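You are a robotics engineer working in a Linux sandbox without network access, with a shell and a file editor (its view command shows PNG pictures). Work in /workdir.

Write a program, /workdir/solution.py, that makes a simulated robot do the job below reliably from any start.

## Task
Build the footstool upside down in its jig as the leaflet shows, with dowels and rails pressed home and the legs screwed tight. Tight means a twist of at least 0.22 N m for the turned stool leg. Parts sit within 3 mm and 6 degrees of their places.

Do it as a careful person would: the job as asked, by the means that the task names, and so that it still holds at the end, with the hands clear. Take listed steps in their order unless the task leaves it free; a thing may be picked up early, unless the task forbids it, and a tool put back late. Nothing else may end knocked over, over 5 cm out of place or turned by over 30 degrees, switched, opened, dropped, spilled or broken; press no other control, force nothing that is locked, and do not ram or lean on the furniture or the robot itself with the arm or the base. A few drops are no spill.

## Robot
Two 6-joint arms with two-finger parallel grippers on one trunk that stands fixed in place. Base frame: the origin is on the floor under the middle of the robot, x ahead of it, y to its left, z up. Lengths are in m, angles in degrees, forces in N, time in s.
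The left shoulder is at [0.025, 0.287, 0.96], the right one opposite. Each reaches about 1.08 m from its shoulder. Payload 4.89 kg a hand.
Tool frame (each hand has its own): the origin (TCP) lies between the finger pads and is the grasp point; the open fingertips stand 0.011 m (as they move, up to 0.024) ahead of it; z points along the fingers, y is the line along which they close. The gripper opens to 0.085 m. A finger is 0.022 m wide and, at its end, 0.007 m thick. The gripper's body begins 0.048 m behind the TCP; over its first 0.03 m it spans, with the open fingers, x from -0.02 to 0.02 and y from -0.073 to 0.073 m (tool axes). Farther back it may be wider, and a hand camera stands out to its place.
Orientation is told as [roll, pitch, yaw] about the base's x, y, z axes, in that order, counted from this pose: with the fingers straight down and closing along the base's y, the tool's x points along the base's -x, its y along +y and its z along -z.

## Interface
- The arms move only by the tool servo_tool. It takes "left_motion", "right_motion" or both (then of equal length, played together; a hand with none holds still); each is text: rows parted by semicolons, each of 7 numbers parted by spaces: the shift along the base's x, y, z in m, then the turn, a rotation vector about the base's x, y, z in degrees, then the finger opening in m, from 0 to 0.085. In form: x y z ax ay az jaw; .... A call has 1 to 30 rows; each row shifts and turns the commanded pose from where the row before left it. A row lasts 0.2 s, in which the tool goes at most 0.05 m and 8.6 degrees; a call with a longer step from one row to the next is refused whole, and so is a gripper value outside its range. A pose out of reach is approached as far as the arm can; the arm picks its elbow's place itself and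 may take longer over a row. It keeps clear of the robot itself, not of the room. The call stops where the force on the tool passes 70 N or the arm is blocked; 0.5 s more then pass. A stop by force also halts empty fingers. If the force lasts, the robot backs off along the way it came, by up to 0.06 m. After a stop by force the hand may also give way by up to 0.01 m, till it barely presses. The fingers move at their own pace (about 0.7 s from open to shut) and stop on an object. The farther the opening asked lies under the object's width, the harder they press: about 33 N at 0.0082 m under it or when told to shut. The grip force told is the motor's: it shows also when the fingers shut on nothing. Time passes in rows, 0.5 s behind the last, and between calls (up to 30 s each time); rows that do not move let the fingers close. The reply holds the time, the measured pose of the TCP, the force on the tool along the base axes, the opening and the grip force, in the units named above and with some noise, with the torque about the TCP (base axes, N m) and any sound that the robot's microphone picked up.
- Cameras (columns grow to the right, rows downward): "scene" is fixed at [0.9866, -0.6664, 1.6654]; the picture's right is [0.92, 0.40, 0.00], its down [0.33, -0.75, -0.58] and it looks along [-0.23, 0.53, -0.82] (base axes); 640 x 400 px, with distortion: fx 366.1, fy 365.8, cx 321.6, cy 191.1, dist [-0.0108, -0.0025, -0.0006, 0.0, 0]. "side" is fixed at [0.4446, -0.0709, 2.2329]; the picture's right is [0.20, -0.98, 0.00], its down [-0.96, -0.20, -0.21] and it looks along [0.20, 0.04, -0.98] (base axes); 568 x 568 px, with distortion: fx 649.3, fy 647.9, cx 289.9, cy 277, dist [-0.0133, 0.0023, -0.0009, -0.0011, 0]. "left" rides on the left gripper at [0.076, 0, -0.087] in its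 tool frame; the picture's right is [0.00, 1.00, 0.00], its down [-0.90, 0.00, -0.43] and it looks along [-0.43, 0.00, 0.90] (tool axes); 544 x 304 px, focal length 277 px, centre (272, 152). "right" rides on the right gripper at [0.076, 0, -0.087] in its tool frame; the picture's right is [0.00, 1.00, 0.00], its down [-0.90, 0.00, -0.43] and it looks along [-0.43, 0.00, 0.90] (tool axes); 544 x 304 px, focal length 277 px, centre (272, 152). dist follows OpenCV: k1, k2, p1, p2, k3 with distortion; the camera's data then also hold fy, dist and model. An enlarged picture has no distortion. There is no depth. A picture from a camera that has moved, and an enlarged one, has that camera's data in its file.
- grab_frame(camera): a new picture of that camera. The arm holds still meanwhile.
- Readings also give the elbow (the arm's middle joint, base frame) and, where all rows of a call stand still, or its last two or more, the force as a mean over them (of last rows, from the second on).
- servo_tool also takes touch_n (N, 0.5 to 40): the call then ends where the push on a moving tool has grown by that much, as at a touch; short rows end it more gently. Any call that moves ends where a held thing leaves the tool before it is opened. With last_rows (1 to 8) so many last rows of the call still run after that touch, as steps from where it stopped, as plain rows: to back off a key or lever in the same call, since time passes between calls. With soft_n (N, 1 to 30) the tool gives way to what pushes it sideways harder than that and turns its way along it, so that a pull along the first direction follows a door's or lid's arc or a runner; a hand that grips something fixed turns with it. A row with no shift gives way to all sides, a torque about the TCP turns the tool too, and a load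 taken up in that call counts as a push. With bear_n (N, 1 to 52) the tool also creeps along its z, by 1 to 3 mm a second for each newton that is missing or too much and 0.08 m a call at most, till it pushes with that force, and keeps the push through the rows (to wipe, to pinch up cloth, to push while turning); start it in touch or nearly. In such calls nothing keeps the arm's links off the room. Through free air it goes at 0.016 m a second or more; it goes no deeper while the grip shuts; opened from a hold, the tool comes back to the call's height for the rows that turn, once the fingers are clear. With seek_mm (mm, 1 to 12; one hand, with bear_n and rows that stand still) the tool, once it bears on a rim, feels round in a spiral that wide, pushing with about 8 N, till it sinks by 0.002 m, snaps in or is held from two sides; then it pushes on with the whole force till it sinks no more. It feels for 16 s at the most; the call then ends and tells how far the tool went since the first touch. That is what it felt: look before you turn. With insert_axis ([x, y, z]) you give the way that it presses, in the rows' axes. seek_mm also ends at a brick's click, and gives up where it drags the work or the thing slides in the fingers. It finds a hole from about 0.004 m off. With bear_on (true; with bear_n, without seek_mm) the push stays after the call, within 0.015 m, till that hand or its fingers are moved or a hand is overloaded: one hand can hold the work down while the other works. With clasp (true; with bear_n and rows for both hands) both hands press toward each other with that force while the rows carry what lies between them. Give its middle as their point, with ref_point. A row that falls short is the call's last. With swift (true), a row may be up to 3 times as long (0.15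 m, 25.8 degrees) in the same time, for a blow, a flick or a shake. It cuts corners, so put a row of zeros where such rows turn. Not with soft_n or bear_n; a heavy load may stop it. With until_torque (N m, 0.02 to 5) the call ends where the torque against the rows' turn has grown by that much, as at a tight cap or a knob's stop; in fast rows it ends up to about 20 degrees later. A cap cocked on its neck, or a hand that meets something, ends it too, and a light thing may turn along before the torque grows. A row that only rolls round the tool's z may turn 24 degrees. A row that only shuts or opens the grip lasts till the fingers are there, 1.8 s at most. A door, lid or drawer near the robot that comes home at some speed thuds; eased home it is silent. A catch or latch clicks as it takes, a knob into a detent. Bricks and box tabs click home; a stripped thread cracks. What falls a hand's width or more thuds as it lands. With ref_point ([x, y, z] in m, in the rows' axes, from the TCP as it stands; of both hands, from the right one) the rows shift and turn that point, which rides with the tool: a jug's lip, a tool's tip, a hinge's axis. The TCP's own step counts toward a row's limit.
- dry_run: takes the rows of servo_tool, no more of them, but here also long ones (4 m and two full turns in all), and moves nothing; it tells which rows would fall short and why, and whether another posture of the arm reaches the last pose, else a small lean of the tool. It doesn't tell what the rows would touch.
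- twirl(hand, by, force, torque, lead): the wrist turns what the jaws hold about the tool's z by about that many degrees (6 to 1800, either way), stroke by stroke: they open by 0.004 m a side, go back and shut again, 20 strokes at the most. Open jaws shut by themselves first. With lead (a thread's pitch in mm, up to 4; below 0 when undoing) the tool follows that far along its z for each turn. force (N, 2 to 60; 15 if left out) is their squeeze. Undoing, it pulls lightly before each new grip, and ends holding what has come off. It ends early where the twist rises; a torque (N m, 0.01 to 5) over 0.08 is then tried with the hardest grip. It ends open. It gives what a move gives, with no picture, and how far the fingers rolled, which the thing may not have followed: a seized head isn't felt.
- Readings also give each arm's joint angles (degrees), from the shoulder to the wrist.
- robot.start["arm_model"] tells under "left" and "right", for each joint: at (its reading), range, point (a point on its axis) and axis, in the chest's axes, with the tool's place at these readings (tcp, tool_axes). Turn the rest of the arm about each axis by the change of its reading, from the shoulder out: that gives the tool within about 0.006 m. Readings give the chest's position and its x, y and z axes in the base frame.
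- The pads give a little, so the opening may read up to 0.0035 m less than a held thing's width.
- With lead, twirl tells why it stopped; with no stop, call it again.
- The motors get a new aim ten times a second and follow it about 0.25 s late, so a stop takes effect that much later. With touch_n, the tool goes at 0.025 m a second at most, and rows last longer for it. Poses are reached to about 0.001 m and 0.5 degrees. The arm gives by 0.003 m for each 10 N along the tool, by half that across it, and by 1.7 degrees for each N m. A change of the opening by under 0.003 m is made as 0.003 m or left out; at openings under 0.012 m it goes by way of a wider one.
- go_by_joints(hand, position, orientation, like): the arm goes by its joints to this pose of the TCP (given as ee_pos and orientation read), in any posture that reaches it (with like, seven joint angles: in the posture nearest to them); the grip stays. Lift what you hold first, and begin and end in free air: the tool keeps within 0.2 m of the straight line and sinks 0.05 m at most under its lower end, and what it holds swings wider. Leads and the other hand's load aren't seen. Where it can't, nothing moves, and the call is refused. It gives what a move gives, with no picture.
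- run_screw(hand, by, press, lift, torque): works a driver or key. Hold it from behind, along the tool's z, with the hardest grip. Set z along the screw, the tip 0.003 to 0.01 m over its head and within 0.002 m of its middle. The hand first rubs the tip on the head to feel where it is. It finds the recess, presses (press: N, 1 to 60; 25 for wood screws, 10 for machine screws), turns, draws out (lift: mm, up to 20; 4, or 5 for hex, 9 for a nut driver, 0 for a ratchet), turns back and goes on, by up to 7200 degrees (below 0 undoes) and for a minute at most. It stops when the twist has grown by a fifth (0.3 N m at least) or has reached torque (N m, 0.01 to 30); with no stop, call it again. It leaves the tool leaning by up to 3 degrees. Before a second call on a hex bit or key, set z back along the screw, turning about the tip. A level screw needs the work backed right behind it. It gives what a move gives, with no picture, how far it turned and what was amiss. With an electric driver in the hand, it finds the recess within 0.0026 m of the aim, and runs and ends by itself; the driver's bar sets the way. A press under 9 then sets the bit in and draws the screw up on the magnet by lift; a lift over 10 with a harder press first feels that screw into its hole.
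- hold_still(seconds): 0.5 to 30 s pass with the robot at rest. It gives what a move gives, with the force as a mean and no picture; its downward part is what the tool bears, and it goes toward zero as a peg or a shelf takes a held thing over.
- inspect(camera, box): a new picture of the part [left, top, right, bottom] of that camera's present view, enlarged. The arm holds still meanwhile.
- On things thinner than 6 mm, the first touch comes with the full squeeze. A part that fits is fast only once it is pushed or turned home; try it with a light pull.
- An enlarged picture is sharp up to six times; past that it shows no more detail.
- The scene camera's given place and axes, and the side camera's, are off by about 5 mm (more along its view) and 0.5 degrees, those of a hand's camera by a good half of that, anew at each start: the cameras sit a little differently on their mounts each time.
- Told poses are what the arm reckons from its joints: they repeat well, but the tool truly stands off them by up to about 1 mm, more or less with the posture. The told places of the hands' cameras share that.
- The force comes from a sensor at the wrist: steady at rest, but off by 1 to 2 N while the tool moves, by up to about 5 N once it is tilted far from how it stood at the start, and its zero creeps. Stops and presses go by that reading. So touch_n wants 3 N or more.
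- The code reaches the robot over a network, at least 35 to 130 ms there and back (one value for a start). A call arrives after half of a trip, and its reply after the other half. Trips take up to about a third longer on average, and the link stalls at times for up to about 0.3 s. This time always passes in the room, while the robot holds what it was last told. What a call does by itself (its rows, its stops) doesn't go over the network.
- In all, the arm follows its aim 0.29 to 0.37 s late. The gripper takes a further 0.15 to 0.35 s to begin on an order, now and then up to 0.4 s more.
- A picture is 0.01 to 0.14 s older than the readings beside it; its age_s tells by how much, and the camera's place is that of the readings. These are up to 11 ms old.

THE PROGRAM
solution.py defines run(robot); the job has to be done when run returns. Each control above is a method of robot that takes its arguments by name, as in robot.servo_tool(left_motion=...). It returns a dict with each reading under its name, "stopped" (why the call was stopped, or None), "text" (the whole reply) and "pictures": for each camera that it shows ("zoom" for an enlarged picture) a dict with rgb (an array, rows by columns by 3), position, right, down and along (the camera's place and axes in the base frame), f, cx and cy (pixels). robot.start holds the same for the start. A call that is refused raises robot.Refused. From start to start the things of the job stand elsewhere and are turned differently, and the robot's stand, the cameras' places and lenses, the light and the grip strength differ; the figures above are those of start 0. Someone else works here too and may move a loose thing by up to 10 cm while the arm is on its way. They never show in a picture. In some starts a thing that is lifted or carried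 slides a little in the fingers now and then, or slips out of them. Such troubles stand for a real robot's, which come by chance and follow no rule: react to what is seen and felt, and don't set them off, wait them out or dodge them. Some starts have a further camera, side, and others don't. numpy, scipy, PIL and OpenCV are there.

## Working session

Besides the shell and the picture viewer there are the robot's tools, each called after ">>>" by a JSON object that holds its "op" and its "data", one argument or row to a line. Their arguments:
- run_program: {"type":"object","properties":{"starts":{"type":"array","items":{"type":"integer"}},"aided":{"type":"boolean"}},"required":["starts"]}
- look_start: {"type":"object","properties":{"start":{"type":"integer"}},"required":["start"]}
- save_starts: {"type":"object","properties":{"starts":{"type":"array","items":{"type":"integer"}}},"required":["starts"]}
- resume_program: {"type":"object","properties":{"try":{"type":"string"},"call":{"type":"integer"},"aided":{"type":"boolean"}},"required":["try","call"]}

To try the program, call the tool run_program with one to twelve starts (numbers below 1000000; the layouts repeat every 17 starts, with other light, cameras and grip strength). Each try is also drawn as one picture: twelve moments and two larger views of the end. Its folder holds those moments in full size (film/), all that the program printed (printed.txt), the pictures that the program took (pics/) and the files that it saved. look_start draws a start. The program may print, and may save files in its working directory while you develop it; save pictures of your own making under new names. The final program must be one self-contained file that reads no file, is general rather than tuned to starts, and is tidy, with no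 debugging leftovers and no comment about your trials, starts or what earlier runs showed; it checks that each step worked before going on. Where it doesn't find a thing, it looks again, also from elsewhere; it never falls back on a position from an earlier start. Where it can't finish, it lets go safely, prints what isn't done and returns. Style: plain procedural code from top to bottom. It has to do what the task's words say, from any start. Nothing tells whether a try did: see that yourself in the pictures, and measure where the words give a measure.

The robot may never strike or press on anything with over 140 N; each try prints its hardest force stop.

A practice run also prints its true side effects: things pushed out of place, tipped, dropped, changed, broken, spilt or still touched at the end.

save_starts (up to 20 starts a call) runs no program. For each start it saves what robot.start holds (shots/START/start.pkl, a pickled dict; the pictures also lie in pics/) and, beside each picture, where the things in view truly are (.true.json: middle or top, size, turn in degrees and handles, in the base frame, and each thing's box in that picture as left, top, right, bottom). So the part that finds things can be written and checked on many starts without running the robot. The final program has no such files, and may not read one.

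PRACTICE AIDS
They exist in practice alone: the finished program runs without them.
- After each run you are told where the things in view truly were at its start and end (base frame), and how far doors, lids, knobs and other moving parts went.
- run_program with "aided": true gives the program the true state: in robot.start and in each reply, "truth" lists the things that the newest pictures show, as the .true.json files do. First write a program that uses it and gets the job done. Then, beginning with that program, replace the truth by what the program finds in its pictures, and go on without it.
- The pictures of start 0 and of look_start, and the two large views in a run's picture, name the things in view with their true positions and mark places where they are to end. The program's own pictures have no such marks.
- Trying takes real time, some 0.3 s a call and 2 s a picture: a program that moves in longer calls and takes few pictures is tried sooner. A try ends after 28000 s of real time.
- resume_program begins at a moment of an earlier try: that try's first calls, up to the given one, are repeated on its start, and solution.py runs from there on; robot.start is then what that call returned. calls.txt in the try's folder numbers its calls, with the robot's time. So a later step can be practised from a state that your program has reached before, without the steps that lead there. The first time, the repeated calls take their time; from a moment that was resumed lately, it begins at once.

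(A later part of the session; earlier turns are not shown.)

```bash
cd /workdir; cat src/10_geometry.py src/20_robot.py
```

```text
"""Builds the footstool upside down in its jig: dowels, rails, corner blocks, legs.

The hand cameras are calibrated on the seat and find every part by fitting its outline in many
pictures. Grips and paths are checked against that model of the bench. While one hand sets a part,
the other one's camera watches from the side. Lengths are in metres, angles in degrees, and poses
are 4 x 4 matrices in the base frame.
"""
import functools
from types import SimpleNamespace

import cv2
import numpy as np
from scipy.spatial.transform import Rotation

HANDS = ("left", "right")
OTHER = {"left": "right", "right": "left"}
UP = np.array([0.0, 0.0, 1.0])
OPEN = 0.085
BENCH_HEIGHT = 0.74

# The kit, in the seat's frame: origin in the middle of its upturned face, y along its length.
SEAT_THICKNESS = 0.018
HOLES = [(a * x, b * y) for x, y in ((0.10, 0.07), (0.04, 0.13)) for a in (1, -1) for b in (1, -1)]
STUDS = [(a * 0.07, b * 0.10) for a in (1, -1) for b in (1, -1)]
STUD_HEIGHT = 0.043
DOWEL_HEIGHT = 0.0175
RAIL_HEIGHT = 0.034
BLOCK_HEIGHT = 0.031
LEG_LENGTH = 0.150
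THREAD_PITCH = 0.00125
TIGHT = 0.22

job = SimpleNamespace()


class Trouble(Exception):
    """A step did not work. It is raised with what went wrong, and where on the bench."""


# ---------------------------------------------------------------- geometry

def pose(position=(0, 0, 0), turn=(0, 0, 0)):
    """The pose with this position and this rotation vector."""
    result = np.eye(4)
    result[:3, :3] = Rotation.from_rotvec(turn, degrees=True).as_matrix()
    result[:3, 3] = position
    return result


def inverse(frame):
    return np.linalg.inv(frame)


def apply(frame, points):
    """Points carried by one pose, or by each of a stack of poses."""
    return np.asarray(points) @ np.swapaxes(frame[..., :3, :3], -1, -2) + (
        frame[..., None, :3, 3] if frame.ndim > 2 else frame[:3, 3])


def shifted(frame, by):
    result = frame.copy()
    result[..., :3, 3] += by
    return result


def backed(tools, by):
    """Tool poses drawn back along the fingers."""
    return tools @ pose((0, 0, -by))


def turned(frame, turn, about):
    return pose(about, turn) @ pose(-np.asarray(about)) @ frame


def turn_between(start, end):
    return Rotation.from_matrix(end[:3, :3] @ start[:3, :3].T).as_rotvec(degrees=True)


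def length(vectors):
    return np.linalg.norm(vectors, axis=-1)


def unit(vectors):
    return vectors / np.maximum(length(vectors), 1e-12)[..., None]


def dot(a, b):
    return np.sum(a * b, axis=-1)


def circle(count):
    """Unit vectors spread evenly round the z axis."""
    angles = np.arange(count) * 2 * np.pi / count
    return np.stack([np.cos(angles), np.sin(angles), 0 * angles], axis=1)


def grid(*axes):
    return np.stack(np.meshgrid(*axes, indexing="ij"), axis=-1).reshape(-1, len(axes))


# ---------------------------------------------------------------- shapes

# A shape's solid is bounded by planes with these normals. Its edges are rows of a point, the
# edge's direction and the normals of the two faces that meet there.
FACETS = np.vstack([circle(16), unit(circle(16) + UP), unit(circle(16) - UP), UP, -UP])


def line_edges(start, end, face, other_face, spacing):
    count = max(3, int(length(end - start) / spacing))
    return [[start + (end - start) * (k + 0.5) / count, unit(end - start), face, other_face]
            for k in range(count)]


def ring_edges(middle, radius, face, other_face, count=20):
    """A level ring; the faces' normals are given as (outward, upward)."""
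    return [[middle + radius * out, np.cross(UP, out), unit(face[0] * out + face[1] * UP),
             unit(other_face[0] * out + other_face[1] * UP)] for out in circle(count)]


def bore_edges(middle, radius, chamfer, side=1):
    """The two rims of a chamfered hole in a face that looks up (side 1) or down (side -1)."""
    middle = np.array(middle, dtype=float)
    return (ring_edges(middle, radius + chamfer, (0, side), (0, side), 12)
            + ring_edges(middle - side * chamfer * UP, radius, (-1, side), (-1, side)))


def make_shape(corners, edges, core, profile=()):
    """Core points lie a little inside the shape, all over it."""
    return SimpleNamespace(corners=corners, radius=length(corners).max(), edges=np.array(edges), core=core,
                           bounds=(corners @ FACETS.T).max(axis=0), profile=np.array(profile))


def prism(outline, low, high, spacing=0.006, marks=()):
    """An upright prism over a counter-clockwise outline, with further edges on its faces."""
    ring = np.array([[x, y, 0.0] for x, y in outline])
    following = np.roll(ring, -1, axis=0)
    sides = unit(np.cross(following - ring, UP))
    edges = []
    for a, b, side, before in zip(ring, following, sides, np.roll(sides, 1, axis=0)):
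        edges += line_edges(a + high * UP, b + high * UP, UP, side, spacing)
        edges += line_edges(a + low * UP, b + low * UP, -UP, side, spacing)
        if side @ before < 0.8:
            edges += line_edges(a + low * UP, a + high * UP, side, before, 0.005)
    core = np.array([point - 0.002 * (face + other_face) for point, _, face, other_face in edges[::3]])
    return make_shape(np.vstack([ring + low * UP, ring + high * UP]), edges + list(marks), core)


def box(x, y, z, spacing=0.006, marks=()):
    outline = [(x / 2, y / 2), (-x / 2, y / 2), (-x / 2, -y / 2), (x / 2, -y / 2)]
    return prism(outline, -z / 2, z / 2, spacing, marks)


def lathe(outline, spacing, marks=()):
    """A turned shape from (height, radius) pairs; its profile holds these and their normals."""
    heights, radii = np.array(outline).T
    along = np.arange(heights[0] + spacing / 2, heights[-1], spacing)
    slope = (np.interp(along + 0.0003, heights, radii) - np.interp(along - 0.0003, heights, radii)) / 0.0006
    normals = unit(np.stack([np.ones_like(slope), -slope], axis=1))
    edges = (ring_edges(heights[0] * UP, radii[0], (0, -1), normals[0])
             + ring_edges(heights[-1] * UP, radii[-1], (0, 1), normals[-1]) + list(marks))
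    corners = np.vstack([radius * circle(16) + height * UP for height, radius in outline])
    profile = np.column_stack([along, np.interp(along, heights, radii), normals])
    core = np.vstack([(radius - 0.002) * circle(6) + height * UP for height, radius, _, _ in profile[1:-1:3]])
    return make_shape(corners, edges, core, profile)


def rail(size, holes):
    marks = [edge for x in (-holes, holes) for edge in bore_edges((x, 0, -RAIL_HEIGHT / 2), 0.0052, 0.001, -1)]
    return box(size, 0.02, RAIL_HEIGHT, 0.008, marks)


def seat():
    outline = [np.sign(circle(4)[k] + circle(4)[(k + 1) % 4])[:2] * (0.108, 0.138) + 0.012 * out[:2]
               for k in range(4) for out in np.roll(circle(16), -4 * k, axis=0)[:5]]
    marks = [edge for x, y in HOLES for edge in bore_edges((x, y, 0), 0.0051, 0.0012)]
    return prism(outline, -SEAT_THICKNESS, 0, 0.008, marks)


SHAPES = {
    "seat": seat(),
    "stud": lathe([(-STUD_HEIGHT / 2, 0.004), (STUD_HEIGHT / 2, 0.004)], 0.003),
    "stop": box(0.019, 0.044, 0.011),
    "dowel holder": box(0.076, 0.150, 0.0236, 0.008, [
        edge for x, y in grid((-0.0185, 0.0185), np.arange(-1.5, 2) * 0.037)
        for edge in ring_edges(np.array([x, y, 0.0118]), 0.0055, (0, 1), (0, 1), 8)]),
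    "leg holder": box(0.267, 0.060, 0.018, 0.008),
    "peg": lathe([(-0.005, 0.0033), (0.005, 0.0033)], 0.003),
    "leaflet": box(0.299, 0.422, 0.004, 0.012),
    "dowel": lathe([(-0.015, 0.004), (-0.0135, 0.005), (0.0135, 0.005), (0.015, 0.004)], 0.0015),
    "long rail": rail(0.280, 0.07),
    "short rail": rail(0.179, 0.04),
    "block": prism([(-0.0422, -0.0142), (0.0422, -0.0142), (0.0072, 0.0208), (-0.0072, 0.0208)],
                   -BLOCK_HEIGHT / 2, BLOCK_HEIGHT / 2, 0.004,
                   [edge for side in (1, -1)
                    for edge in bore_edges((0, 0, side * BLOCK_HEIGHT / 2), 0.0048, 0.001, side)]),
    "leg": lathe([(height / 1000 - LEG_LENGTH / 2, radius / 1000) for height, radius in (
        (0, 15.5), (3, 16.8), (8, 17.2), (17, 17.2), (21, 16.2), (26, 14.0), (31, 15.1), (38, 16.9),
        (46, 17.3), (55, 17.4), (118, 14.0), (128, 13.3), (136, 14.5), (143, 14.7), (150, 12.5))], 0.003),
}
PARTS = {"dowel": 8, "long rail": 2, "short rail": 2, "block": 4, "leg": 4}


def new_thing(kind, frame):
    return SimpleNamespace(kind=kind, shape=SHAPES[kind], pose=frame, score=1.0, fittings=[], tried=[], stances={})


def without(things, *left_out):
    return [thing for thing in things if not any(thing is other for other in left_out)]


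def stool():
    """The seat with its studs and the parts that are on it so far."""
    return [job.seat, *job.seat.fittings[:len(STUDS)], *(place.part for place in job.places if place.part)]


def loose(*kinds):
    return [thing for thing in without(job.things, *stool()) if thing.kind in (kinds or PARTS)]


def distance(thing, points):
    """How far points lie outside a thing; negative inside it."""
    return (apply(inverse(thing.pose), points) @ FACETS.T - thing.shape.bounds).max(axis=-1)


def hidden(points, eye, things):
    """Which points cannot be seen from the eye because one of the things is in the way."""
    result = np.zeros(len(points), dtype=bool)
    rays = points - eye
    for thing in things:
        to_middle = thing.pose[:3, 3] - eye
        share = np.clip(rays @ to_middle / dot(rays, rays), 0, 1)
        near = np.flatnonzero(length(share[:, None] * rays - to_middle) < thing.shape.radius)
        if len(near):
            room = thing.shape.bounds - 0.0003 - FACETS @ apply(inverse(thing.pose), eye)
            speed = rays[near] @ thing.pose[:3, :3] @ FACETS.T + 1e-12
            enter = np.where(speed < 0, room / speed, 0).max(axis=1)
            leave = np.where(speed > 0, room / speed, 1 - 0.001 / length(rays[near])[:, None]).min(axis=1)
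            result[near] |= enter < leave
    return result


# ---------------------------------------------------------------- the robot's body

BASE = {"left": np.array([0.06, 0.42, 0.96]), "right": np.array([0.06, -0.42, 0.96])}
MIRROR = {"left": -1, "right": 1}
UPPER_ARM, FOREARM, WRIST_OFFSET, WRIST, TOOL = 0.425, 0.392, 0.134, 0.100, 0.242
JOINT_RANGE = np.radians([[-100, -85, 7, 15, 25, -171], [100, 108, 158, 255, 155, 171]])
CAMERA = pose((0.0764, 0, -0.0866), (0, -25.5, 0)) @ pose(turn=(0, 0, 90))
FINGERS_DOWN = pose(turn=(0, 180, 0))


def arm_layout(hand, joints):
    """The tool's poses, and points along the arm's links, for rows of joint angles in radians."""
    swing, shoulder, elbow, pitch, tilt, roll = np.asarray(joints).T[..., None]
    side = MIRROR[hand]
    ahead = np.cos(swing) * (1, 0, 0) + np.sin(swing) * (0, side, 0)
    inward = side * np.cross(UP, ahead)
    lean = shoulder + elbow - pitch
    wrist_axis = np.cos(lean) * ahead - np.sin(lean) * UP
    z = np.cos(tilt) * inward - np.sin(tilt) * (np.cos(lean) * UP + np.sin(lean) * ahead)
    x = -np.cos(roll) * wrist_axis - side * np.sin(roll) * np.cross(z, wrist_axis)
    at_elbow = BASE[hand] + UPPER_ARM * (np.sin(shoulder) * ahead + np.cos(shoulder) * UP)
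    at_wrist = at_elbow + FOREARM * (np.sin(shoulder + elbow) * ahead + np.cos(shoulder + elbow) * UP)
    at_hand = at_wrist + WRIST_OFFSET * inward + WRIST * wrist_axis
    tools = np.zeros(x.shape[:-1] + (4, 4))
    tools[..., :3, :] = np.stack([x, np.cross(z, x), z, at_hand + TOOL * z], axis=-1)
    tools[..., 3, 3] = 1
    links = [(BASE[hand] + 0.138 * inward, at_elbow + 0.138 * inward, 0.065, 7),
             (at_elbow, at_wrist, 0.052, 9),
             (at_wrist - 0.03 * inward, at_wrist + 0.06 * inward, 0.05, 3),
             (at_hand - 0.13 * wrist_axis, at_hand - 0.05 * wrist_axis, 0.048, 3),
             (at_hand - 0.03 * z, at_hand + 0.06 * z, 0.047, 3)]
    centres = np.stack([a + (b - a) * k for a, b, _, count in links for k in np.linspace(0, 1, count)], axis=-2)
    return tools, centres, np.concatenate([[radius] * count for _, _, radius, count in links])


def solve_arm(hand, tools):
    """Joint angles for a stack of tool poses, with the elbow up, and which of them can be reached."""
    side, z = MIRROR[hand], tools[..., :3, 2]
    at_hand = tools[..., :3, 3] - TOOL * z - BASE[hand]
    swing = (np.arctan2(side * at_hand[..., 1], at_hand[..., 0])
             - np.arcsin(np.minimum(WRIST_OFFSET / length(at_hand[..., :2]), 1)))
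    ahead = np.stack([np.cos(swing), side * np.sin(swing), 0 * swing], axis=-1)
    tilt = np.arccos(np.clip(side * dot(z, np.cross(UP, ahead)), -1, 1))
    lean = np.arctan2(-dot(z, ahead), -z[..., 2])
    out, high = dot(at_hand, ahead) - WRIST * np.cos(lean), at_hand[..., 2] + WRIST * np.sin(lean)
    elbow = np.arccos(np.clip((out ** 2 + high ** 2 - UPPER_ARM ** 2 - FOREARM ** 2)
                              / (2 * UPPER_ARM * FOREARM), -1, 1))
    shoulder = np.arctan2(out, high) - np.arctan2(FOREARM * np.sin(elbow), UPPER_ARM + FOREARM * np.cos(elbow))
    wrist_axis = np.cos(lean)[..., None] * ahead - np.sin(lean)[..., None] * UP
    x = tools[..., :3, 0]
    roll = np.arctan2(-side * dot(x, np.cross(z, wrist_axis)), -dot(x, wrist_axis))
    joints = np.stack([swing, shoulder, elbow, shoulder + elbow - lean, tilt, roll], axis=-1)
    return joints, np.all((joints > JOINT_RANGE[0]) & (joints < JOINT_RANGE[1]), axis=-1)


def fingertip(opening):
    """How far the fingertips stand ahead of the TCP."""
    return np.sqrt(0.057 ** 2 - (opening / 2 - 0.0054) ** 2) - 0.0327


def packed(low, high, radius):
    """Balls (x, y, z, radius) that fill a box, and its corners as points."""
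    axes = [np.linspace(a + radius, b - radius, int(np.ceil(max(b - a - 2 * radius, 0) / (1.5 * radius) - 0.01)) + 1)
            for a, b in zip(low, high)]
    return np.vstack([grid(*axes, [radius]), grid(*zip(low, high), [0])])


@functools.lru_cache(None)
def gripper_balls(opening):
    """The gripper as balls in its tool frame."""
    y, tip = opening / 2, fingertip(opening)
    elbow = np.array([0, 0.056 + 0.1 * opening, -0.064 - 0.27 * opening, 0.009])
    knuckle = np.array([0, y + 0.024, tip - 0.048, 0.009])
    finger = np.vstack([packed((-0.011, y, tip - 0.0375), (0.011, y + 0.007, tip), 0.0035),
                        packed((-0.0105, y + 0.003, tip - 0.04), (0.0105, y + 0.013, tip - 0.007), 0.005),
                        packed((-0.018, y + 0.002, tip - 0.056), (0.018, y + 0.018, tip - 0.039), 0.008),
                        np.linspace(knuckle, elbow, 5),
                        grid((-0.011, 0.011), [(y + 0.02) / 2], [(tip - 0.135) / 2], [0.009])])
    return np.vstack([finger, finger * (1, -1, 1, 1),
                      [(0, 0, -0.066, 0.02), (0, 0.02, -0.072, 0.022), (0, -0.02, -0.072, 0.022)],
                      grid([0], (-0.025, 0.025), [-0.09], [0.021]), grid([0], [0], (-0.125, -0.15), [0.042]),
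                      packed((-0.054, -0.018, -0.124), (-0.03, 0.018, -0.082), 0.012),
                      [(0.082, 0, -0.1, 0.021), (0.055, 0, -0.115, 0.01)]])


def robot_balls(hand):
    """One arm with its gripper, where it is now, as balls in the base frame."""
    _, centres, radii = arm_layout(hand, joints_now(hand))
    balls = gripper_balls(job.reading[hand + "_grip_width"])
    return np.vstack([centres, apply(tool_now(hand), balls[:, :3])]), np.concatenate([radii, balls[:, 3]])


def clearance(centres, radii, things, limit=0.03):
    """For each row of balls, the least gap between them and the things, up to the limit."""
    flat, sizes = centres.reshape(-1, 3), np.broadcast_to(radii, centres.shape[:-1]).ravel()
    gaps, lows, highs = np.full(len(flat), limit), flat.T - sizes - limit, flat.T + sizes + limit
    for thing in things:
        corners = apply(thing.pose, thing.shape.corners).T
        near = np.flatnonzero(lows[2] < corners[2].max())
        for k in (1, 0):
            near = near[(lows[k, near] < corners[k].max()) & (highs[k, near] > corners[k].min())]
        if len(near):
            gaps[near] = np.minimum(gaps[near], distance(thing, flat[near]) - sizes[near])
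    return gaps.reshape(centres.shape[:-1]).min(axis=-1)


def bench_clearance(centres, radii):
    """For each row of balls, the least gap between them and the bench top."""
    ahead_of_bench = job.bench_front - centres[..., 0]
    return (np.maximum(centres[..., 2] - job.bench_z, ahead_of_bench) - radii).min(axis=-1)


def arm_clearance(hand, joints, opening, things, load=None, other_arm=True):
    """For rows of joint angles, how clear the arm, its gripper and a load (points) are of everything."""
    tools, links, link_radii = arm_layout(hand, joints)
    points, sizes = gripper_balls(opening)[:, :3], gripper_balls(opening)[:, 3]
    coarse, sizes = sizes > 0.0075, sizes + 0.003 * (points[:, 2] < -0.02)
    if load is not None:
        points, sizes = np.vstack([points, load]), np.append(sizes, np.full(len(load), 0.002))
        coarse = np.append(coarse, np.arange(len(load)) % 4 == 0)
    in_hand = apply(tools, points)
    centres, radii = np.concatenate([links, in_hand], axis=1), np.append(link_radii + 0.008, sizes)
    gaps = [clearance(centres, radii, things), bench_clearance(centres, radii),
            balls_apart(in_hand[:, coarse], sizes[coarse], links[:, :17], link_radii[:17])]
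    if other_arm:
        theirs, their_sizes = robot_balls(OTHER[hand])
        coarse, their_coarse = np.append(link_radii > 0, coarse), their_sizes > 0.0075
        gaps.append(balls_apart(centres[:, coarse], radii[coarse],
                                theirs[None, their_coarse], their_sizes[their_coarse]) - 0.025)
    return np.min(gaps, axis=0)


def balls_apart(centres, radii, other_centres, other_radii):
    """For rows of two sets of balls, the least gap between the sets."""
    squares = (dot(centres, centres)[:, :, None] + dot(other_centres, other_centres)[:, None]
               - 2 * centres @ other_centres.transpose(0, 2, 1))
    return (np.sqrt(np.abs(squares)) - radii[:, None] - other_radii).min(axis=(1, 2))


# ---------------------------------------------------------------- moving

RISES = (0, 0.03, 0.06, 0.1, 0.15, 0.21, 0.28)


def tool_now(hand):
    frame = pose(job.reading[hand + "_ee_pos"])
    frame[:3, :3] = Rotation.from_euler("xyz", job.reading[hand + "_orientation"], degrees=True).as_matrix()
    return frame @ FINGERS_DOWN


def joints_now(hand):
    return solve_arm(hand, tool_now(hand))[0]


def holds(hand):
    return job.hold is not None and job.hold.hand == hand


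def send(hand, steps, **options):
    """Plays rows of shift and turn, and tells why they were stopped, if they were."""
    for first in range(0, len(steps), 30):
        rows = "; ".join(" ".join(f"{value:.6f}" for value in (*step, job.opening[hand]))
                         for step in steps[first:first + 30])
        job.reading = job.robot.servo_tool(**{hand + "_motion": rows}, **options)
        stopped, hold = job.reading["stopped"], job.hold
        job.snapped = job.snapped or "snap" in job.reading["text"]
        if hold:
            hold.part.pose = tool_now(hold.hand) @ inverse(hold.grip)
            if "left the tool" in (stopped or "") or job.reading[hold.hand + "_grip_width"] < hold.width - 0.006:
                job.hold, job.things = None, without(job.things, hold.part)
                raise Trouble(f"a {hold.part.kind} slipped out of the fingers", hold.part.pose[:3, 3])
        if stopped:
            return stopped
    return None


def still(rows):
    return [np.zeros(6)] * rows


def steps_through(tools, stride=0.035, swing=7.5):
    """Rows that lead straight from each pose to the next."""
    steps = []
    for start, end in zip(tools, tools[1:]):
        step = np.concatenate([end[:3, 3] - start[:3, 3], turn_between(start, end)])
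        count = int(max(length(step[:3]) / stride, length(step[3:]) / swing)) + 1
        steps += [step / count] * count
    return steps


def move(hand, tool, stride=0.02, **options):
    """Moves the tool straight to a pose."""
    return send(hand, steps_through([tool_now(hand), tool], stride) + still(1), **options)


def set_opening(hand, opening):
    job.opening[hand] = opening
    send(hand, still(3))


def between(hand, start, end, stride):
    """Joint angles evenly along a joint-space line, with the tool about a stride apart."""
    tools = arm_layout(hand, np.linspace(start, end, 9))[0]
    travel = length(np.diff(tools[:, :3, 3], axis=0)).max() / stride
    swing = max(length(turn_between(a, b)) for a, b in zip(tools, tools[1:])) / (stride * 220)
    return np.linspace(start, end, int(8 * max(travel, swing)) + 2)


def exits(hand, joints, least):
    """Ways out of a pose, as corners in joint space: straight up, or first back along the fingers or toward
    the shoulder. They rise by the least height or more, drawn in as far as the arm's reach needs."""
    tool = arm_layout(hand, joints)[0]
    inward = unit((BASE[hand] - tool[:3, 3]) * (1, 1, 0))

    def corner(frame):
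        options, reached = solve_arm(hand, np.array([shifted(frame, k * inward) for k in np.arange(0, 0.2, 0.01)]))
        return options[reached.argmax()] if reached.any() and np.any(frame != tool) else joints

    return [[joints, corner(first), corner(shifted(first, (least + rise) * UP))]
            for first in (tool, backed(tool, 0.07), shifted(tool, 0.12 * inward), shifted(tool, 0.24 * inward))
            for rise in RISES]


def find_path(hand, start, goal, opening, things, load=None, other_arm=True):
    """The corners of a clear path in joint space, or None. A load stays low and over the bench; an empty
    hand crosses above all the parts, as they may have been moved."""
    ends = arm_layout(hand, [start, goal])[0][:, :3, 3]
    end_gaps = arm_clearance(hand, [start, goal], opening, things, load, other_arm)
    crosses = load is None and length(ends[1, :2] - ends[0, :2]) > 0.12
    least = np.maximum(job.bench_z + LEG_LENGTH + 0.06 - ends[:, 2], 0) * crosses
    outs, ins = exits(hand, start, least[0]), exits(hand, goal, least[1])
    routes = [outs[a] + ins[b][::-1] for a, b in sorted(np.ndindex(len(RISES), len(RISES)), key=sum)]
    detours = []
    for k, (a, b) in enumerate(job.chance.integers(len(outs), size=(120, 2)) // np.tile([[1], [4]], (60, 1))):
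        middle = (outs[a][-1] + ins[b][-1]) / 2 + job.chance.normal(0, (0.15, 0.15, 0.3, 0.3, 0.2, 0.6))
        detours.append(outs[a] + [np.clip(middle, *JOINT_RANGE)] * (k % 2) + ins[b][::-1])
    routes += sorted(detours, key=lambda route: length(np.diff(route, axis=0)).sum())
    verdicts = {}

    def stretch_is_clear(a, b, margin):
        key = a.tobytes(), b.tobytes()
        if key not in verdicts:
            joints = between(hand, a, b, 0.012)
            tools = arm_layout(hand, joints)[0]
            allowed = (end_gaps - 0.002 + 0.1 * length(tools[:, None, :3, 3] - ends)).min(axis=1)
            verdicts[key] = arm_clearance(hand, joints, opening, things, load, other_arm), allowed, tools
        gaps, allowed, tools = verdicts[key]
        over_bench = load is None or tools[:, 0, 3].min() > min(job.bench_front + 0.06, ends[:, 0].min() - 0.03)
        return over_bench and np.all(gaps >= np.minimum(allowed, margin))

    for margin in (0.025, 0.01, 0.004):
        for route in routes:
            route = [corner for k, corner in enumerate(route) if k == 0 or np.any(corner != route[k - 1])]
            stretches = sorted(zip(route, route[1:]), key=lambda ends: length(ends[1] - ends[0]))
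            if all(stretch_is_clear(a, b, margin) for a, b in stretches):
                return route
    return None


def load_of(part, grip):
    """Points all over a part, in the frame of the tool that grips it."""
    return apply(inverse(grip), part.shape.core)


def go(hand, tool):
    """Takes the tool to a pose if there is a clear path, and tells whether there was."""
    goal, reached = solve_arm(hand, tool)
    things, load = job.things, None
    if holds(hand):
        things, load = without(things, job.hold.part), load_of(job.hold.part, job.hold.grip)
    elif job.reading[hand + "_grip_width"] > job.opening[hand] + 0.004:
        send(hand, still(2))
    opening = max(job.opening[hand], job.reading[hand + "_grip_width"])
    if not reached or arm_clearance(hand, [goal], opening, [], load)[0] < 0:
        return False
    route = find_path(hand, joints_now(hand), goal, opening, things, load)
    if route is None:
        return False
    steps = []
    for a, b in zip(route, route[1:]):
        steps += steps_through(arm_layout(hand, between(hand, a, b, 0.03))[0]) + still(1)
    stopped = send(hand, steps)
    if stopped or length(tool_now(hand)[:3, 3] - tool[:3, 3]) > 0.01:
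        raise Trouble(f"the {hand} arm did not get through: {stopped}", tool_now(hand)[:3, 3])
    return True


def park(hand):
    """Draws a hand back to its own side, short of the bench."""
    tool = pose((0.45, -0.5 * MIRROR[hand], job.bench_z + 0.3)) @ FINGERS_DOWN
    return length(tool_now(hand)[:3, 3] - tool[:3, 3]) < 0.02 or go(hand, tool)


def make_way(hand):
    """Parks the other arm; if this one hems it in, this one draws back first."""
    if park(OTHER[hand]):
        return True
    return (go(hand, shifted(tool_now(hand), 0.1 * UP)) if holds(hand) else park(hand)) and park(OTHER[hand])


def travel(hand, tool, room=0.0):
    """Takes the tool to a pose; the other arm makes way if it is in the path or leaves too little room."""
    if arm_clearance(hand, [solve_arm(hand, tool)[0]], job.opening[hand], [])[0] < room:
        make_way(hand)
    if not (go(hand, tool) or make_way(hand) and go(hand, tool)):
        raise Trouble(f"the {hand} arm has no clear way", tool[:3, 3])


def aim_camera(hand, eyes, target):
    """Takes the camera to the first of the places that it can reach, looking at the target."""
    rolls = np.arange(-180, 180, 15)
    mounts = np.array([pose(turn=(0, 0, roll)) @ pose(turn=(-6, 0, 0)) @ inverse(CAMERA) for roll in rolls])
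    for eye in eyes:
        along = unit(np.asarray(target) - eye)
        right = unit(np.cross((1, 0, 0.01) if along[2] < -0.75 else UP, along))
        camera = pose(eye)
        camera[:3, :3] = np.column_stack([right, np.cross(along, right), along])
        joints, reached = solve_arm(hand, camera @ mounts)
        if reached.any():
            reached[reached] = arm_clearance(hand, joints[reached], job.opening[hand], job.things) > 0.02
            cost = 0.3 * (length(joints - joints_now(hand)) + np.abs(np.sin(np.radians(rolls))))
            cost += np.abs(joints[:, 4] - np.pi / 2)
            if reached.any() and go(hand, camera @ mounts[np.where(reached, cost, np.inf).argmin()]):
                return True
    return False
```

```bash
cd /workdir; cat src/30_views.py src/40_fitting.py src/50_finding.py
```

```text
# ---------------------------------------------------------------- pictures

def camera_pose(view):
    return view.correction @ view.told @ job.mount[view.hand]


def project(view, points):
    """Pixels and depths of points."""
    local = apply(inverse(camera_pose(view)), points)
    depth = np.maximum(local[..., 2], 1e-4)
    return view.focal * local[..., :2] / depth[..., None] + view.centre, depth


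def sample(image, pixels):
    """The image's values at pixels; zero outside it."""
    flat = np.resize(pixels.astype(np.float32), (pixels.size // 2048 + 1, 1024, 2))
    values = cv2.remap(image, flat, None, cv2.INTER_LINEAR).reshape(-1, *image.shape[2:])
    return values[:pixels.size // 2].reshape(pixels.shape[:-1] + image.shape[2:])


def read_picture(hand, picture):
    """A view: the picture's tones, slopes and warmth of colour, and how far off the robot covers it."""
    told = np.eye(4)
    told[:3, :3] = Rotation.from_matrix(np.column_stack([picture[k] for k in ("right", "down", "along")])).as_matrix()
    told[:3, 3] = tool_now(hand)[:3, 3] - apply(told, inverse(CAMERA)[:3, 3])
    rgb = cv2.GaussianBlur(picture["rgb"].astype(np.float32), (0, 0), 0.7)
    view = SimpleNamespace(hand=hand, told=told, correction=np.eye(4), focal=picture["f"],
                           centre=np.array([picture["cx"], picture["cy"]]) - 0.5)
    view.tones = np.log(rgb + 40)
    level = cv2.GaussianBlur(rgb.mean(axis=2), (0, 0), 1.5)[..., None] + 40
    view.slopes = [cv2.Sobel(rgb, cv2.CV_32F, k, 1 - k, scale=1 / 8) / level for k in (1, 0)]
    view.robot = np.full(rgb.shape[:2], 9.0, dtype=np.float32)
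    centres, radii = map(np.concatenate, zip(*map(robot_balls, HANDS)))
    depths = project(view, centres)[1]
    for k in np.argsort(-depths):
        if depths[k] > radii[k] + 0.012:
            rim = unit(np.cross(centres[k] - told[:3, 3], circle(12) @ told[:3, :3].T))
            outline = project(view, centres[k] + rim * (1.1 * radii[k] + 0.0015))[0]
            cv2.fillConvexPoly(view.robot, np.int32(np.clip(outline, -5000, 5000)), float(depths[k] - radii[k]))
    view.warmth = np.log((rgb[..., 0] + 4) / (rgb[..., 2] + 4))
    view.seen = view.robot > 8
    sort_colours(view)
    return view


def sort_colours(view):
    """Three masks: where the view is free of the robot, where it shows bare bench and where wood."""
    warmth = view.warmth - job.bench_warmth[view.hand]
    view.masks = np.float32(np.dstack([view.seen, view.seen & (warmth < 0.22), view.seen & (warmth > 0.46)]))


def look(hand, target=None, radius=0.0):
    """A new view from a hand's camera; with a target, enlarged to a ball of that radius round it."""
    if target is None:
        return read_picture(hand, job.robot.grab_frame(camera=hand)["pictures"][hand])
    plain = job.plain[hand]
    size = np.array(plain["rgb"].shape[1::-1], dtype=float)
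    local = apply(inverse(tool_now(hand) @ CAMERA @ job.mount[hand]), target)
    middle = plain["f"] * local[:2] / local[2] + (plain["cx"], plain["cy"])
    half = size / 2 * np.clip(plain["f"] * radius / local[2] / (size[1] / 2), 1 / 6, 1)
    middle = np.clip(middle, half, size - half)
    reply = job.robot.inspect(camera=hand, box=[*(middle - half).tolist(), *(middle + half).tolist()])
    return read_picture(hand, reply["pictures"]["zoom"])


def sweep(lanes, rows):
    """Views of the bench from above: for each lane (y) and row (the camera's x, the x looked at)."""
    views = []
    for hand in HANDS:
        own = [y for y in lanes if (y > 0.03) == (hand == "left")]
        if own:
            make_way(hand)
        for k, (x, looked_at, aside) in enumerate(rows):
            for y in own[::1 if k % 2 else -1]:
                eyes = [np.array([x - back, y + aside, job.bench_z + 0.41]) for back in (0, 0.04, 0.08)]
                if aim_camera(hand, eyes, (looked_at, y + aside, job.bench_z)):
                    views.append(look(hand))
    return views


def look_round(point, height, hands=HANDS):
    """Views of a point from several sides."""
    views = []
    for hand in hands:
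        make_way(hand)
        toward = unit((BASE[hand] - point) * (1, 1, 0))
        for yaw in (-55, 55) if len(hands) > 1 else (-110, -40, 40, 110):
            eyes = [point + apply(pose(turn=(0, 0, share * yaw)), 0.6 * rise * toward) + rise * UP
                    for rise in (height, height + 0.06, height + 0.12) for share in (1, 0.7)]
            if aim_camera(hand, eyes, point):
                views.append(look(hand))
    return views


# ---------------------------------------------------------------- fitting shapes to pictures

# How far from the outline edges are sought, round by round.
REACHES = (0.003, 0.002, 0.001, 0.0005)


def outline(thing, eye):
    """Points and directions of those edges and contours of a thing that face the eye."""
    eye = apply(inverse(thing.pose), eye)
    points, tangents, face, other_face = thing.shape.edges.transpose(1, 0, 2)
    to_eye = unit(eye - points)
    facing = np.maximum(dot(face, to_eye), dot(other_face, to_eye)) > 0.08
    points, tangents = [points[facing]], [tangents[facing]]
    if len(thing.shape.profile):
        height, radius, outward, upward = thing.shape.profile.T[..., None]
        toward = unit(eye * (1, 1, 0))
        share = (radius - upward * (eye[2] - height) / outward) / (length(eye[:2]) + 1e-9)
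        seen = np.abs(share[:, 0]) < 0.95
        for side in (1, -1):
            out = share * toward + side * np.sqrt(np.maximum(1 - share ** 2, 0)) * np.cross(UP, toward)
            points.append((radius * out + height * UP)[seen])
            tangents.append((outward * UP - upward * out)[seen])
    return apply(thing.pose, np.vstack(points)), np.vstack(tangents) @ thing.pose[:3, :3].T


def visible_outline(thing, view, things):
    """The outline that a view shows, as points and the normals of their planes of sight."""
    eye = camera_pose(view)[:3, 3]
    points, tangents = outline(thing, eye)
    pixels, depths = project(view, points)
    normals = np.cross(unit(points - eye), tangents)
    keep = (length(normals) > 0.3) & np.all((pixels > 4) & (pixels < np.array(view.seen.shape[::-1]) - 5), axis=1)
    keep[keep] = view.robot[tuple(np.int32(pixels[keep, ::-1].T + 0.5))] > depths[keep] - 0.002
    if keep.any():
        keep[keep] = ~hidden(points[keep], eye, without(things, thing))
    return points[keep], unit(normals[keep])


def edge_matches(view, points, normals, reach):
    """Looks across each outline point for the nearest edge in the picture.

    Gives the normals in pixels per metre, the edges' offsets in pixels and how plain they are (0 to 1)."""
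    pixels, depths = project(view, points)
    across = normals @ camera_pose(view)[:3, :2]
    scale = view.focal / depths / length(across)
    across = unit(across)
    width = np.clip(reach * scale, 1.0, 12)[:, None]
    steps = np.arange(-np.ceil(2 * width.max()) - 1, np.ceil(2 * width.max()) + 1.1, 0.75)
    dx, dy = (sample(slope, pixels[:, None] + steps[:, None] * across[:, None]) for slope in view.slopes)
    nx, ny = across.T[..., None, None]
    contrast, askew = length(dx * nx + dy * ny), length(dx * ny - dy * nx)
    before, at, after = contrast[:, :-2], contrast[:, 1:-1], contrast[:, 2:]
    offsets = steps[1:-1] + 0.375 * (after - before) / np.maximum(2 * at - before - after, 1e-9)
    plain = np.maximum(at - 1.5 * askew[:, 1:-1], 0) * ((at >= before) & (at > after))
    plain = plain ** 2 / (plain ** 2 + 0.025 ** 2)
    best = np.arange(len(points)), (plain * np.exp(-0.5 * (steps[1:-1] / width) ** 2)).argmax(axis=1)
    return normals * scale[:, None], np.where(plain[best] > 0, offsets[best], 0), plain[best]


def twist_rows(points, normals, frame):
    """How a shift and a turn in a frame's axes, about its origin, move outline points across their edges."""
    normals = normals @ frame[:3, :3]
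    return np.hstack([normals, np.radians(np.cross(apply(inverse(frame), points), normals))])


def twist_of(frame):
    return np.concatenate([frame[:3, 3], turn_between(np.eye(4), frame)])


def robust_step(rows, offsets, weights, spread, drift, tolerance):
    """Least squares that shuns outliers; the unknowns, already off by drift, stay within about spread."""
    step = np.zeros(rows.shape[1])
    for _ in range(4):
        weighted = rows.T * weights / (1 + ((offsets - rows @ step) / tolerance) ** 2) ** 2
        step = np.linalg.solve(weighted @ rows + np.diag(spread ** -2.0), weighted @ offsets - drift / spread ** 2)
    return step


def best_motion(group, views, things, spread, reaches, frame):
    """The motion that puts a rigid group of things on its edges in the views.

    The spread is how far it may go along and about the frame's axes. The score tells how much of the
    outline is then seen, and the firmness the same for the direction of motion that is shown worst."""
    spread, moved = np.array(spread, dtype=float), np.eye(4)
    others = without(things, *group)
    for reach in reaches:
        copies = [new_thing(thing.kind, frame @ moved @ inverse(frame) @ thing.pose) for thing in group]
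        found = [(points, *edge_matches(view, points, normals, reach))
                 for view in views for thing in copies if in_view(view, thing)
                 for points, normals in [visible_outline(thing, view, others + copies)] if len(points)]
        if not found:
            return SimpleNamespace(motion=np.eye(4), score=0.0, firmness=0.0, evidence=0)
        points, normals, offsets, plain = map(np.concatenate, zip(*found))
        rows = twist_rows(points, normals, frame)
        step = robust_step(rows, offsets, plain, spread, twist_of(moved), np.maximum(2 * reach * length(normals), 1.2))
        moved = pose(step[:3], step[3:]) @ moved
    support = plain * np.exp(-((offsets - rows @ step) / (0.8 + 0.0005 * length(normals))) ** 4)
    shown, possible = ((rows.T * weights) @ rows + np.diag(spread ** -2.0) for weights in (support, 1))
    return SimpleNamespace(motion=frame @ moved @ inverse(frame), score=support.sum() / (len(points) + 15),
                           firmness=np.linalg.eigvals(np.linalg.solve(possible, shown)).real.min(),
                           evidence=len(points))


def fit(thing, views, spread, reaches=REACHES, frame=None):
    """A copy of a thing, moved onto its edges. Its score falls where bare bench shows through it."""
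    frame = pose(thing.pose[:3, 3]) if frame is None else frame
    result = best_motion([thing], views, job.things, spread, reaches, frame)
    fitted = new_thing(thing.kind, result.motion @ thing.pose)
    fitted.score = result.score - 2 * bench_share(fitted, views)
    fitted.firmness, fitted.evidence = result.firmness, result.evidence
    return fitted


def in_view(view, thing):
    pixel, depth = project(view, thing.pose[:3, 3])
    margin = view.focal * thing.shape.radius / depth
    return depth > 0.02 and np.all((pixel > -margin) & (pixel < np.array(view.seen.shape[::-1]) + margin))


def bench_share(thing, views):
    """How much of the room that a thing should fill shows bare bench in the views."""
    points = apply(thing.pose, thing.shape.core)
    seen, bench, _ = sum((sample(view.masks, project(view, points)[0]).sum(axis=0)
                          for view in views if in_view(view, thing)), np.zeros(3))
    return bench / (seen + 5)


def calibrate(seat_thing, views):
    """Finds how the cameras sit on their mounts, together with the seat's pose."""
    spread = np.array([0.01, 0.01, 0.01, 0.01, 0.01, 2] + [0.005, 0.005, 0.008, 0.5, 0.5, 0.5] * 2)
    for reach in (0.006, 0.005, 0.004, 0.003, 0.002, 0.002, 0.001, 0.001, 0.0005, 0.0005):
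        found = []
        for view in views:
            points, normals = visible_outline(seat_thing, view, job.things)
            if len(points):
                normals, offsets, plain = edge_matches(view, points, normals, reach)
                rows = np.zeros((len(points), 3, 6))
                rows[:, 0] = twist_rows(points, normals, seat_thing.pose)
                rows[:, 1 + HANDS.index(view.hand)] = -twist_rows(points, normals, camera_pose(view))
                found.append((rows.reshape(-1, 18), offsets, plain, np.maximum(2 * reach * length(normals), 1.2)))
        rows, offsets, plain, tolerance = map(np.concatenate, zip(*found))
        drift = np.concatenate([np.zeros(6)] + [twist_of(job.mount[hand]) for hand in HANDS])
        seat_step, *mount_steps = (pose(*step) for step in
                                   robust_step(rows, offsets, plain, spread, drift, tolerance).reshape(3, 2, 3))
        seat_thing.pose = seat_thing.pose @ seat_step
        job.mount = {hand: job.mount[hand] @ step for hand, step in zip(HANDS, mount_steps)}


# ---------------------------------------------------------------- finding things on the bench

# The bench is mapped in cells; a map's rows run along x and its columns along y.
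CELL = 0.0015
MAP_CORNER = np.array([0.45, -0.85])
MAP_SIZE = (620, 1180)

# How each kind may rest: its turn from upright, the turn after which it looks the same from above,
# and how far its pose may differ from that (along and about x, y and z).
LEVEL = (0.004, 0.004, 0.0015, 0.2, 0.2, 4)
UPRIGHT = (0.004, 0.004, 0.0015, 3, 3, 4)
LOOSE = (0.005, 0.005, 0.005, 8, 8, 8)
RESTS = {
    "seat": [((0, 0, 0), 180, LEVEL)],
    "leaflet": [((0, -60, 0), 90, (0.01, 0.01, 0.01, 0.2, 4, 2))],
    "leg holder": [((0, 0, 0), 180, LEVEL)],
    "dowel holder": [((0, 0, 0), 180, LEVEL)],
    "long rail": [((0, 0, 0), 180, UPRIGHT), ((90, 0, 0), 360, LOOSE)],
    "short rail": [((0, 0, 0), 180, UPRIGHT), ((90, 0, 0), 360, LOOSE)],
    "leg": [((0, 0, 0), 1, UPRIGHT), ((0, 91, 0), 360, LOOSE), ((180, 0, 0), 1, UPRIGHT)],
    "block": [((0, 0, 0), 360, UPRIGHT), ((90, 0, 0), 180, LOOSE), ((-84.9, 35.2, 35.2), 360, LOOSE)],
    "dowel": [((0, 0, 0), 1, LOOSE), ((0, 90, 0), 180, LOOSE)],
}
SUPPORTS = (0, 0.011, 0.018, 0.024, 0.032)


def cells(points):
    """The map's rows and columns at these places."""
    return np.clip(np.int32((points[..., :2] - MAP_CORNER) / CELL + 0.5), 0, np.array(MAP_SIZE) - 1)


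def level_map(views, z):
    """What the views show at one height: where a thing could be, and the edges there, as doubled angles."""
    seen, bench, wood, first, second = np.zeros((5, *MAP_SIZE), dtype=np.float32)
    for view in views:
        camera = camera_pose(view)
        corners = (grid((0, view.seen.shape[1]), (0, view.seen.shape[0])) - view.centre) / view.focal
        rays = np.column_stack([corners, np.ones(4)]) @ camera[:3, :3].T
        reach = np.clip(rays * (camera[2, 3] - z) / np.maximum(-rays[:, 2:], 0.01), -0.6, 0.6)
        low, high = (pick(cells(camera[:3, 3] + reach), axis=0) for pick in (np.min, np.max))
        if np.all(high - low > 5):
            lens = np.array([[view.focal, 0, view.centre[0]], [0, view.focal, view.centre[1]], [0, 0, 1]])
            x, y = MAP_CORNER + low * CELL
            to_view = lens @ inverse(camera)[:3] @ np.array([[0, CELL, x], [CELL, 0, y], [0, 0, z], [0, 0, 1]])
            tones, masks = (cv2.warpPerspective(image, to_view, (high - low)[::-1].tolist(),
                                                flags=cv2.INTER_LINEAR | cv2.WARP_INVERSE_MAP)
                            for image in (view.tones, view.masks))
            dx, dy = (cv2.Sobel(tones, cv2.CV_32F, k, 1 - k, scale=1 / 8) for k in (0, 1))
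            xx, yy, xy = (cv2.transform(product, np.ones((1, 3))) for product in (dx * dx, dy * dy, dx * dy))
            masks = cv2.split(masks)
            weight = cv2.erode(masks[0], np.ones((5, 5))) / (xx + yy + 0.05 ** 2)
            for total, share in zip((seen, bench, wood, first, second), (*masks, (xx - yy) * weight, 2 * xy * weight)):
                total[low[0]:high[0], low[1]:high[1]] += share
    bare = bench > 0.3 + 0.12 * seen
    return SimpleNamespace(room=(seen > 0.9) & ~bare, bare=bare, wood=wood / (seen + 0.1),
                           edges=np.dstack([first / (seen + 1), second / (seen + 1)]))


def find_bench(views):
    """Notes the bench top's colour in each camera, how far each cell lies inside it, and its front edge."""
    job.bench_warmth = {hand: np.median([np.percentile(view.warmth[view.seen], 20)
                                         for view in views if view.hand == hand]) for hand in HANDS}
    for view in views:
        sort_colours(view)
    bare = cv2.morphologyEx(np.uint8(level_map(views, job.bench_z).bare), cv2.MORPH_OPEN, np.ones((31, 31)))
    patches = [rim for rim in cv2.findContours(bare, cv2.RETR_EXTERNAL, cv2.CHAIN_APPROX_SIMPLE)[0]
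               if cv2.contourArea(rim) * CELL ** 2 > 0.02]
    if not patches:
        raise Trouble("the bench is not to be seen", None)
    top = cv2.fillConvexPoly(np.zeros_like(bare), np.int32(cv2.boxPoints(cv2.minAreaRect(np.vstack(patches)))), 1)
    job.inset = cv2.distanceTransform(np.pad(top, 1), cv2.DIST_L2, 5)[1:-1, 1:-1] * CELL
    job.bench_front = MAP_CORNER[0] + CELL * np.flatnonzero(top.any(axis=1))[0]


def height_map(things):
    """How high the things stand over the bench, cell by cell."""
    heights = np.zeros(MAP_SIZE, dtype=np.float32)
    for thing in sorted(things, key=top_of):
        footprint = cv2.convexHull(cells(apply(thing.pose, thing.shape.corners))[:, ::-1].copy())
        cv2.fillConvexPoly(heights, footprint, top_of(thing) - job.bench_z)
    return heights


def top_of(thing):
    return apply(thing.pose, thing.shape.corners)[:, 2].max()


def bottom_of(thing):
    return apply(thing.pose, thing.shape.corners)[:, 2].min()


def proposals(kind, rest, support, spots, levels, count):
    """The poses, at the given spots and resting at the support's height, whose outline shows best."""
    turn, period, _ = rest
    thing = new_thing(kind, pose(turn=turn))
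    thing.pose[2, 3] = job.bench_z + support - bottom_of(thing)
    points, tangents = outline(thing, np.array([0.001, 0.002, 100.0]))
    z = points[:, 2].min() if kind == "leaflet" else np.median(points[:, 2])
    keep = (np.abs(points[:, 2] - z) < 0.008) & (np.abs(tangents[:, 2]) < 0.8)
    points, tangents = (part[keep][::keep.sum() // 50 + 1] for part in (points, tangents))
    core = apply(thing.pose, thing.shape.core)
    core = core[np.abs(core[:, 2] - z) < 0.013]
    core = core[::len(core) // 24 + 1] * (0.9, 0.9, 1)
    level, stride = levels(round(z / 0.003) * 0.003), min(1 + int(thing.shape.radius / 0.06), 2)
    middle = np.zeros(3) if kind != "leaflet" else points.mean(axis=0) * (1, 1, 0)
    spots = np.argwhere((spots & (cv2.dilate(np.uint8(level.room), np.ones((3, 3))) > 0))[::stride, ::stride]) * stride
    places, spots = spots * CELL + MAP_CORNER, spots @ (MAP_SIZE[1], 1)
    edges = cv2.GaussianBlur(level.edges, (0, 0), 0.6 * stride).view(np.complex64)
    best, yaws = np.zeros(len(spots)), np.zeros(len(spots))

    def around(image, chosen, offsets):
        steps = np.int32(np.round(offsets[:, :2] / CELL)) @ (MAP_SIZE[1], 1)
        return image.take(spots[chosen, None] + steps, mode="clip")

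    for yaw in np.arange(-period // 2, period // 2, min(np.degrees(1.6 * stride * CELL / thing.shape.radius), 15)):
        spin = pose(turn=(0, 0, yaw))
        fits = np.arange(len(spots))
        for probes in (core[::5], core):
            fits = fits[around(level.room, fits, apply(spin, probes - middle)).mean(axis=1) > 0.7]
        across = np.complex64(-(unit(apply(spin, tangents)[:, :2]) @ (1, -1j)) ** 2)
        scores = (around(edges, fits, apply(spin, points - middle)) @ across).real / len(points)
        better = scores > best[fits]
        best[fits[better]], yaws[fits[better]] = scores[better], yaw
    found = []
    while len(found) < count and len(best) and best.max() > 0.1:
        k = best.argmax()
        found.append((best[k], pose((*places[k], 0), (0, 0, yaws[k])) @ pose(-middle) @ thing.pose))
        best[length(places - places[k]) < min(0.5 * thing.shape.radius, 0.015)] = 0
    return found


def with_fittings(thing):
    """A thing with what is fixed to it: the seat's studs and the jig's stops, or a holder's pegs."""
    fittings = []
    if thing.kind == "seat":
        fittings += [("stud", pose((x, y, STUD_HEIGHT / 2))) for x, y in STUDS]
        fittings += [("stop", pose((x, y, -0.0125))) for x, y in grid((-0.1315, 0.1315), (-0.045, 0.045))]
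        fittings += [("stop", pose((x, y, -0.0125), (0, 0, 90))) for x, y in grid((-0.05, 0.05), (-0.1615, 0.1615))]
    if thing.kind == "leg holder":
        fittings += [("peg", pose((x, 0, 0.014))) for x in np.arange(-1.5, 2) * 0.068]
    thing.fittings = [new_thing(kind, thing.pose @ place) for kind, place in fittings]
    return [thing] + thing.fittings


def overlaps(thing, things):
    """Whether a thing reaches well into one of the others."""
    def inside(a, b):
        return np.mean(distance(a, apply(b.pose, b.shape.core)) < -0.001) > 0.08
    return any(inside(thing, other) or inside(other, thing) for other in things if other.kind != "peg"
               and length(other.pose[:3, 3] - thing.pose[:3, 3]) < other.shape.radius + thing.shape.radius)


def candidates(kind, rests, supports, lean, views, levels, area, count):
    """Things of a kind, resting in one of these ways at one of these heights, fitted to the views."""
    heights = height_map([thing for thing in job.things if thing.kind != "leg" or is_upright(thing)])
    things = []
    for rest in rests:
        spans_things = kind == "leg" and rest[2] is LOOSE
        found = []
        for support in supports if kind in PARTS else (0,):
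            spots = heights < support + 0.004 if spans_things else np.abs(heights - support) < 0.003
            spots &= area & (job.inset > (0.06 if kind == "leaflet" else 0))
            if spots.any():
                found += proposals(kind, rest, support, spots, levels, count)
        for _, frame in sorted(found, key=lambda pair: -pair[0])[:2 * count]:
            things.append(settle(kind, frame, rest[2], views))
            if lean and kind in PARTS and rest is rests[0]:
                top = np.array([*frame[:2, 3], top_of(new_thing(kind, frame))])
                angle = min(np.degrees(0.012 / SHAPES[kind].radius), 28)
                things += [settle(kind, turned(frame, angle * axis, top), LOOSE, views) for axis in circle(6)]
    return sorted(things, key=lambda thing: -thing.score)


def is_upright(thing):
    return abs(thing.pose[2, 2]) > 0.99


def settle(kind, frame, spread, views):
    """A thing fitted from a rough pose. A part that has sunk into the bench loses score."""
    thing = fit(new_thing(kind, frame), views, spread, (max(0.04 * SHAPES[kind].radius, 0.003), 0.003, 0.0015, 0.0005))
    thing.score -= (kind in PARTS) * 50 * max(job.bench_z - bottom_of(thing) - 0.002, 0)
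    return thing


def missing(kind):
    return PARTS.get(kind, 1) - sum(thing.kind == kind for thing in job.things)


def identify(views, area, thorough):
    """Adds the things that the model of the bench lacks, the plainest first."""
    levels = functools.lru_cache(None)(lambda z: level_map(views, z))
    for least_score, rests, supports, lean in ((0.56, 1, SUPPORTS[:1], False), (0.56, 2, SUPPORTS, False),
                                               (0.42 if thorough else 0.54, 3, SUPPORTS, True)):
        for kind in filter(missing, RESTS):
            for thing in candidates(kind, RESTS[kind][:rests], supports, lean, views, levels, area, missing(kind) + 3):
                if missing(kind) and thing.score > least_score and not overlaps(thing, job.things):
                    job.things += with_fittings(thing)
```

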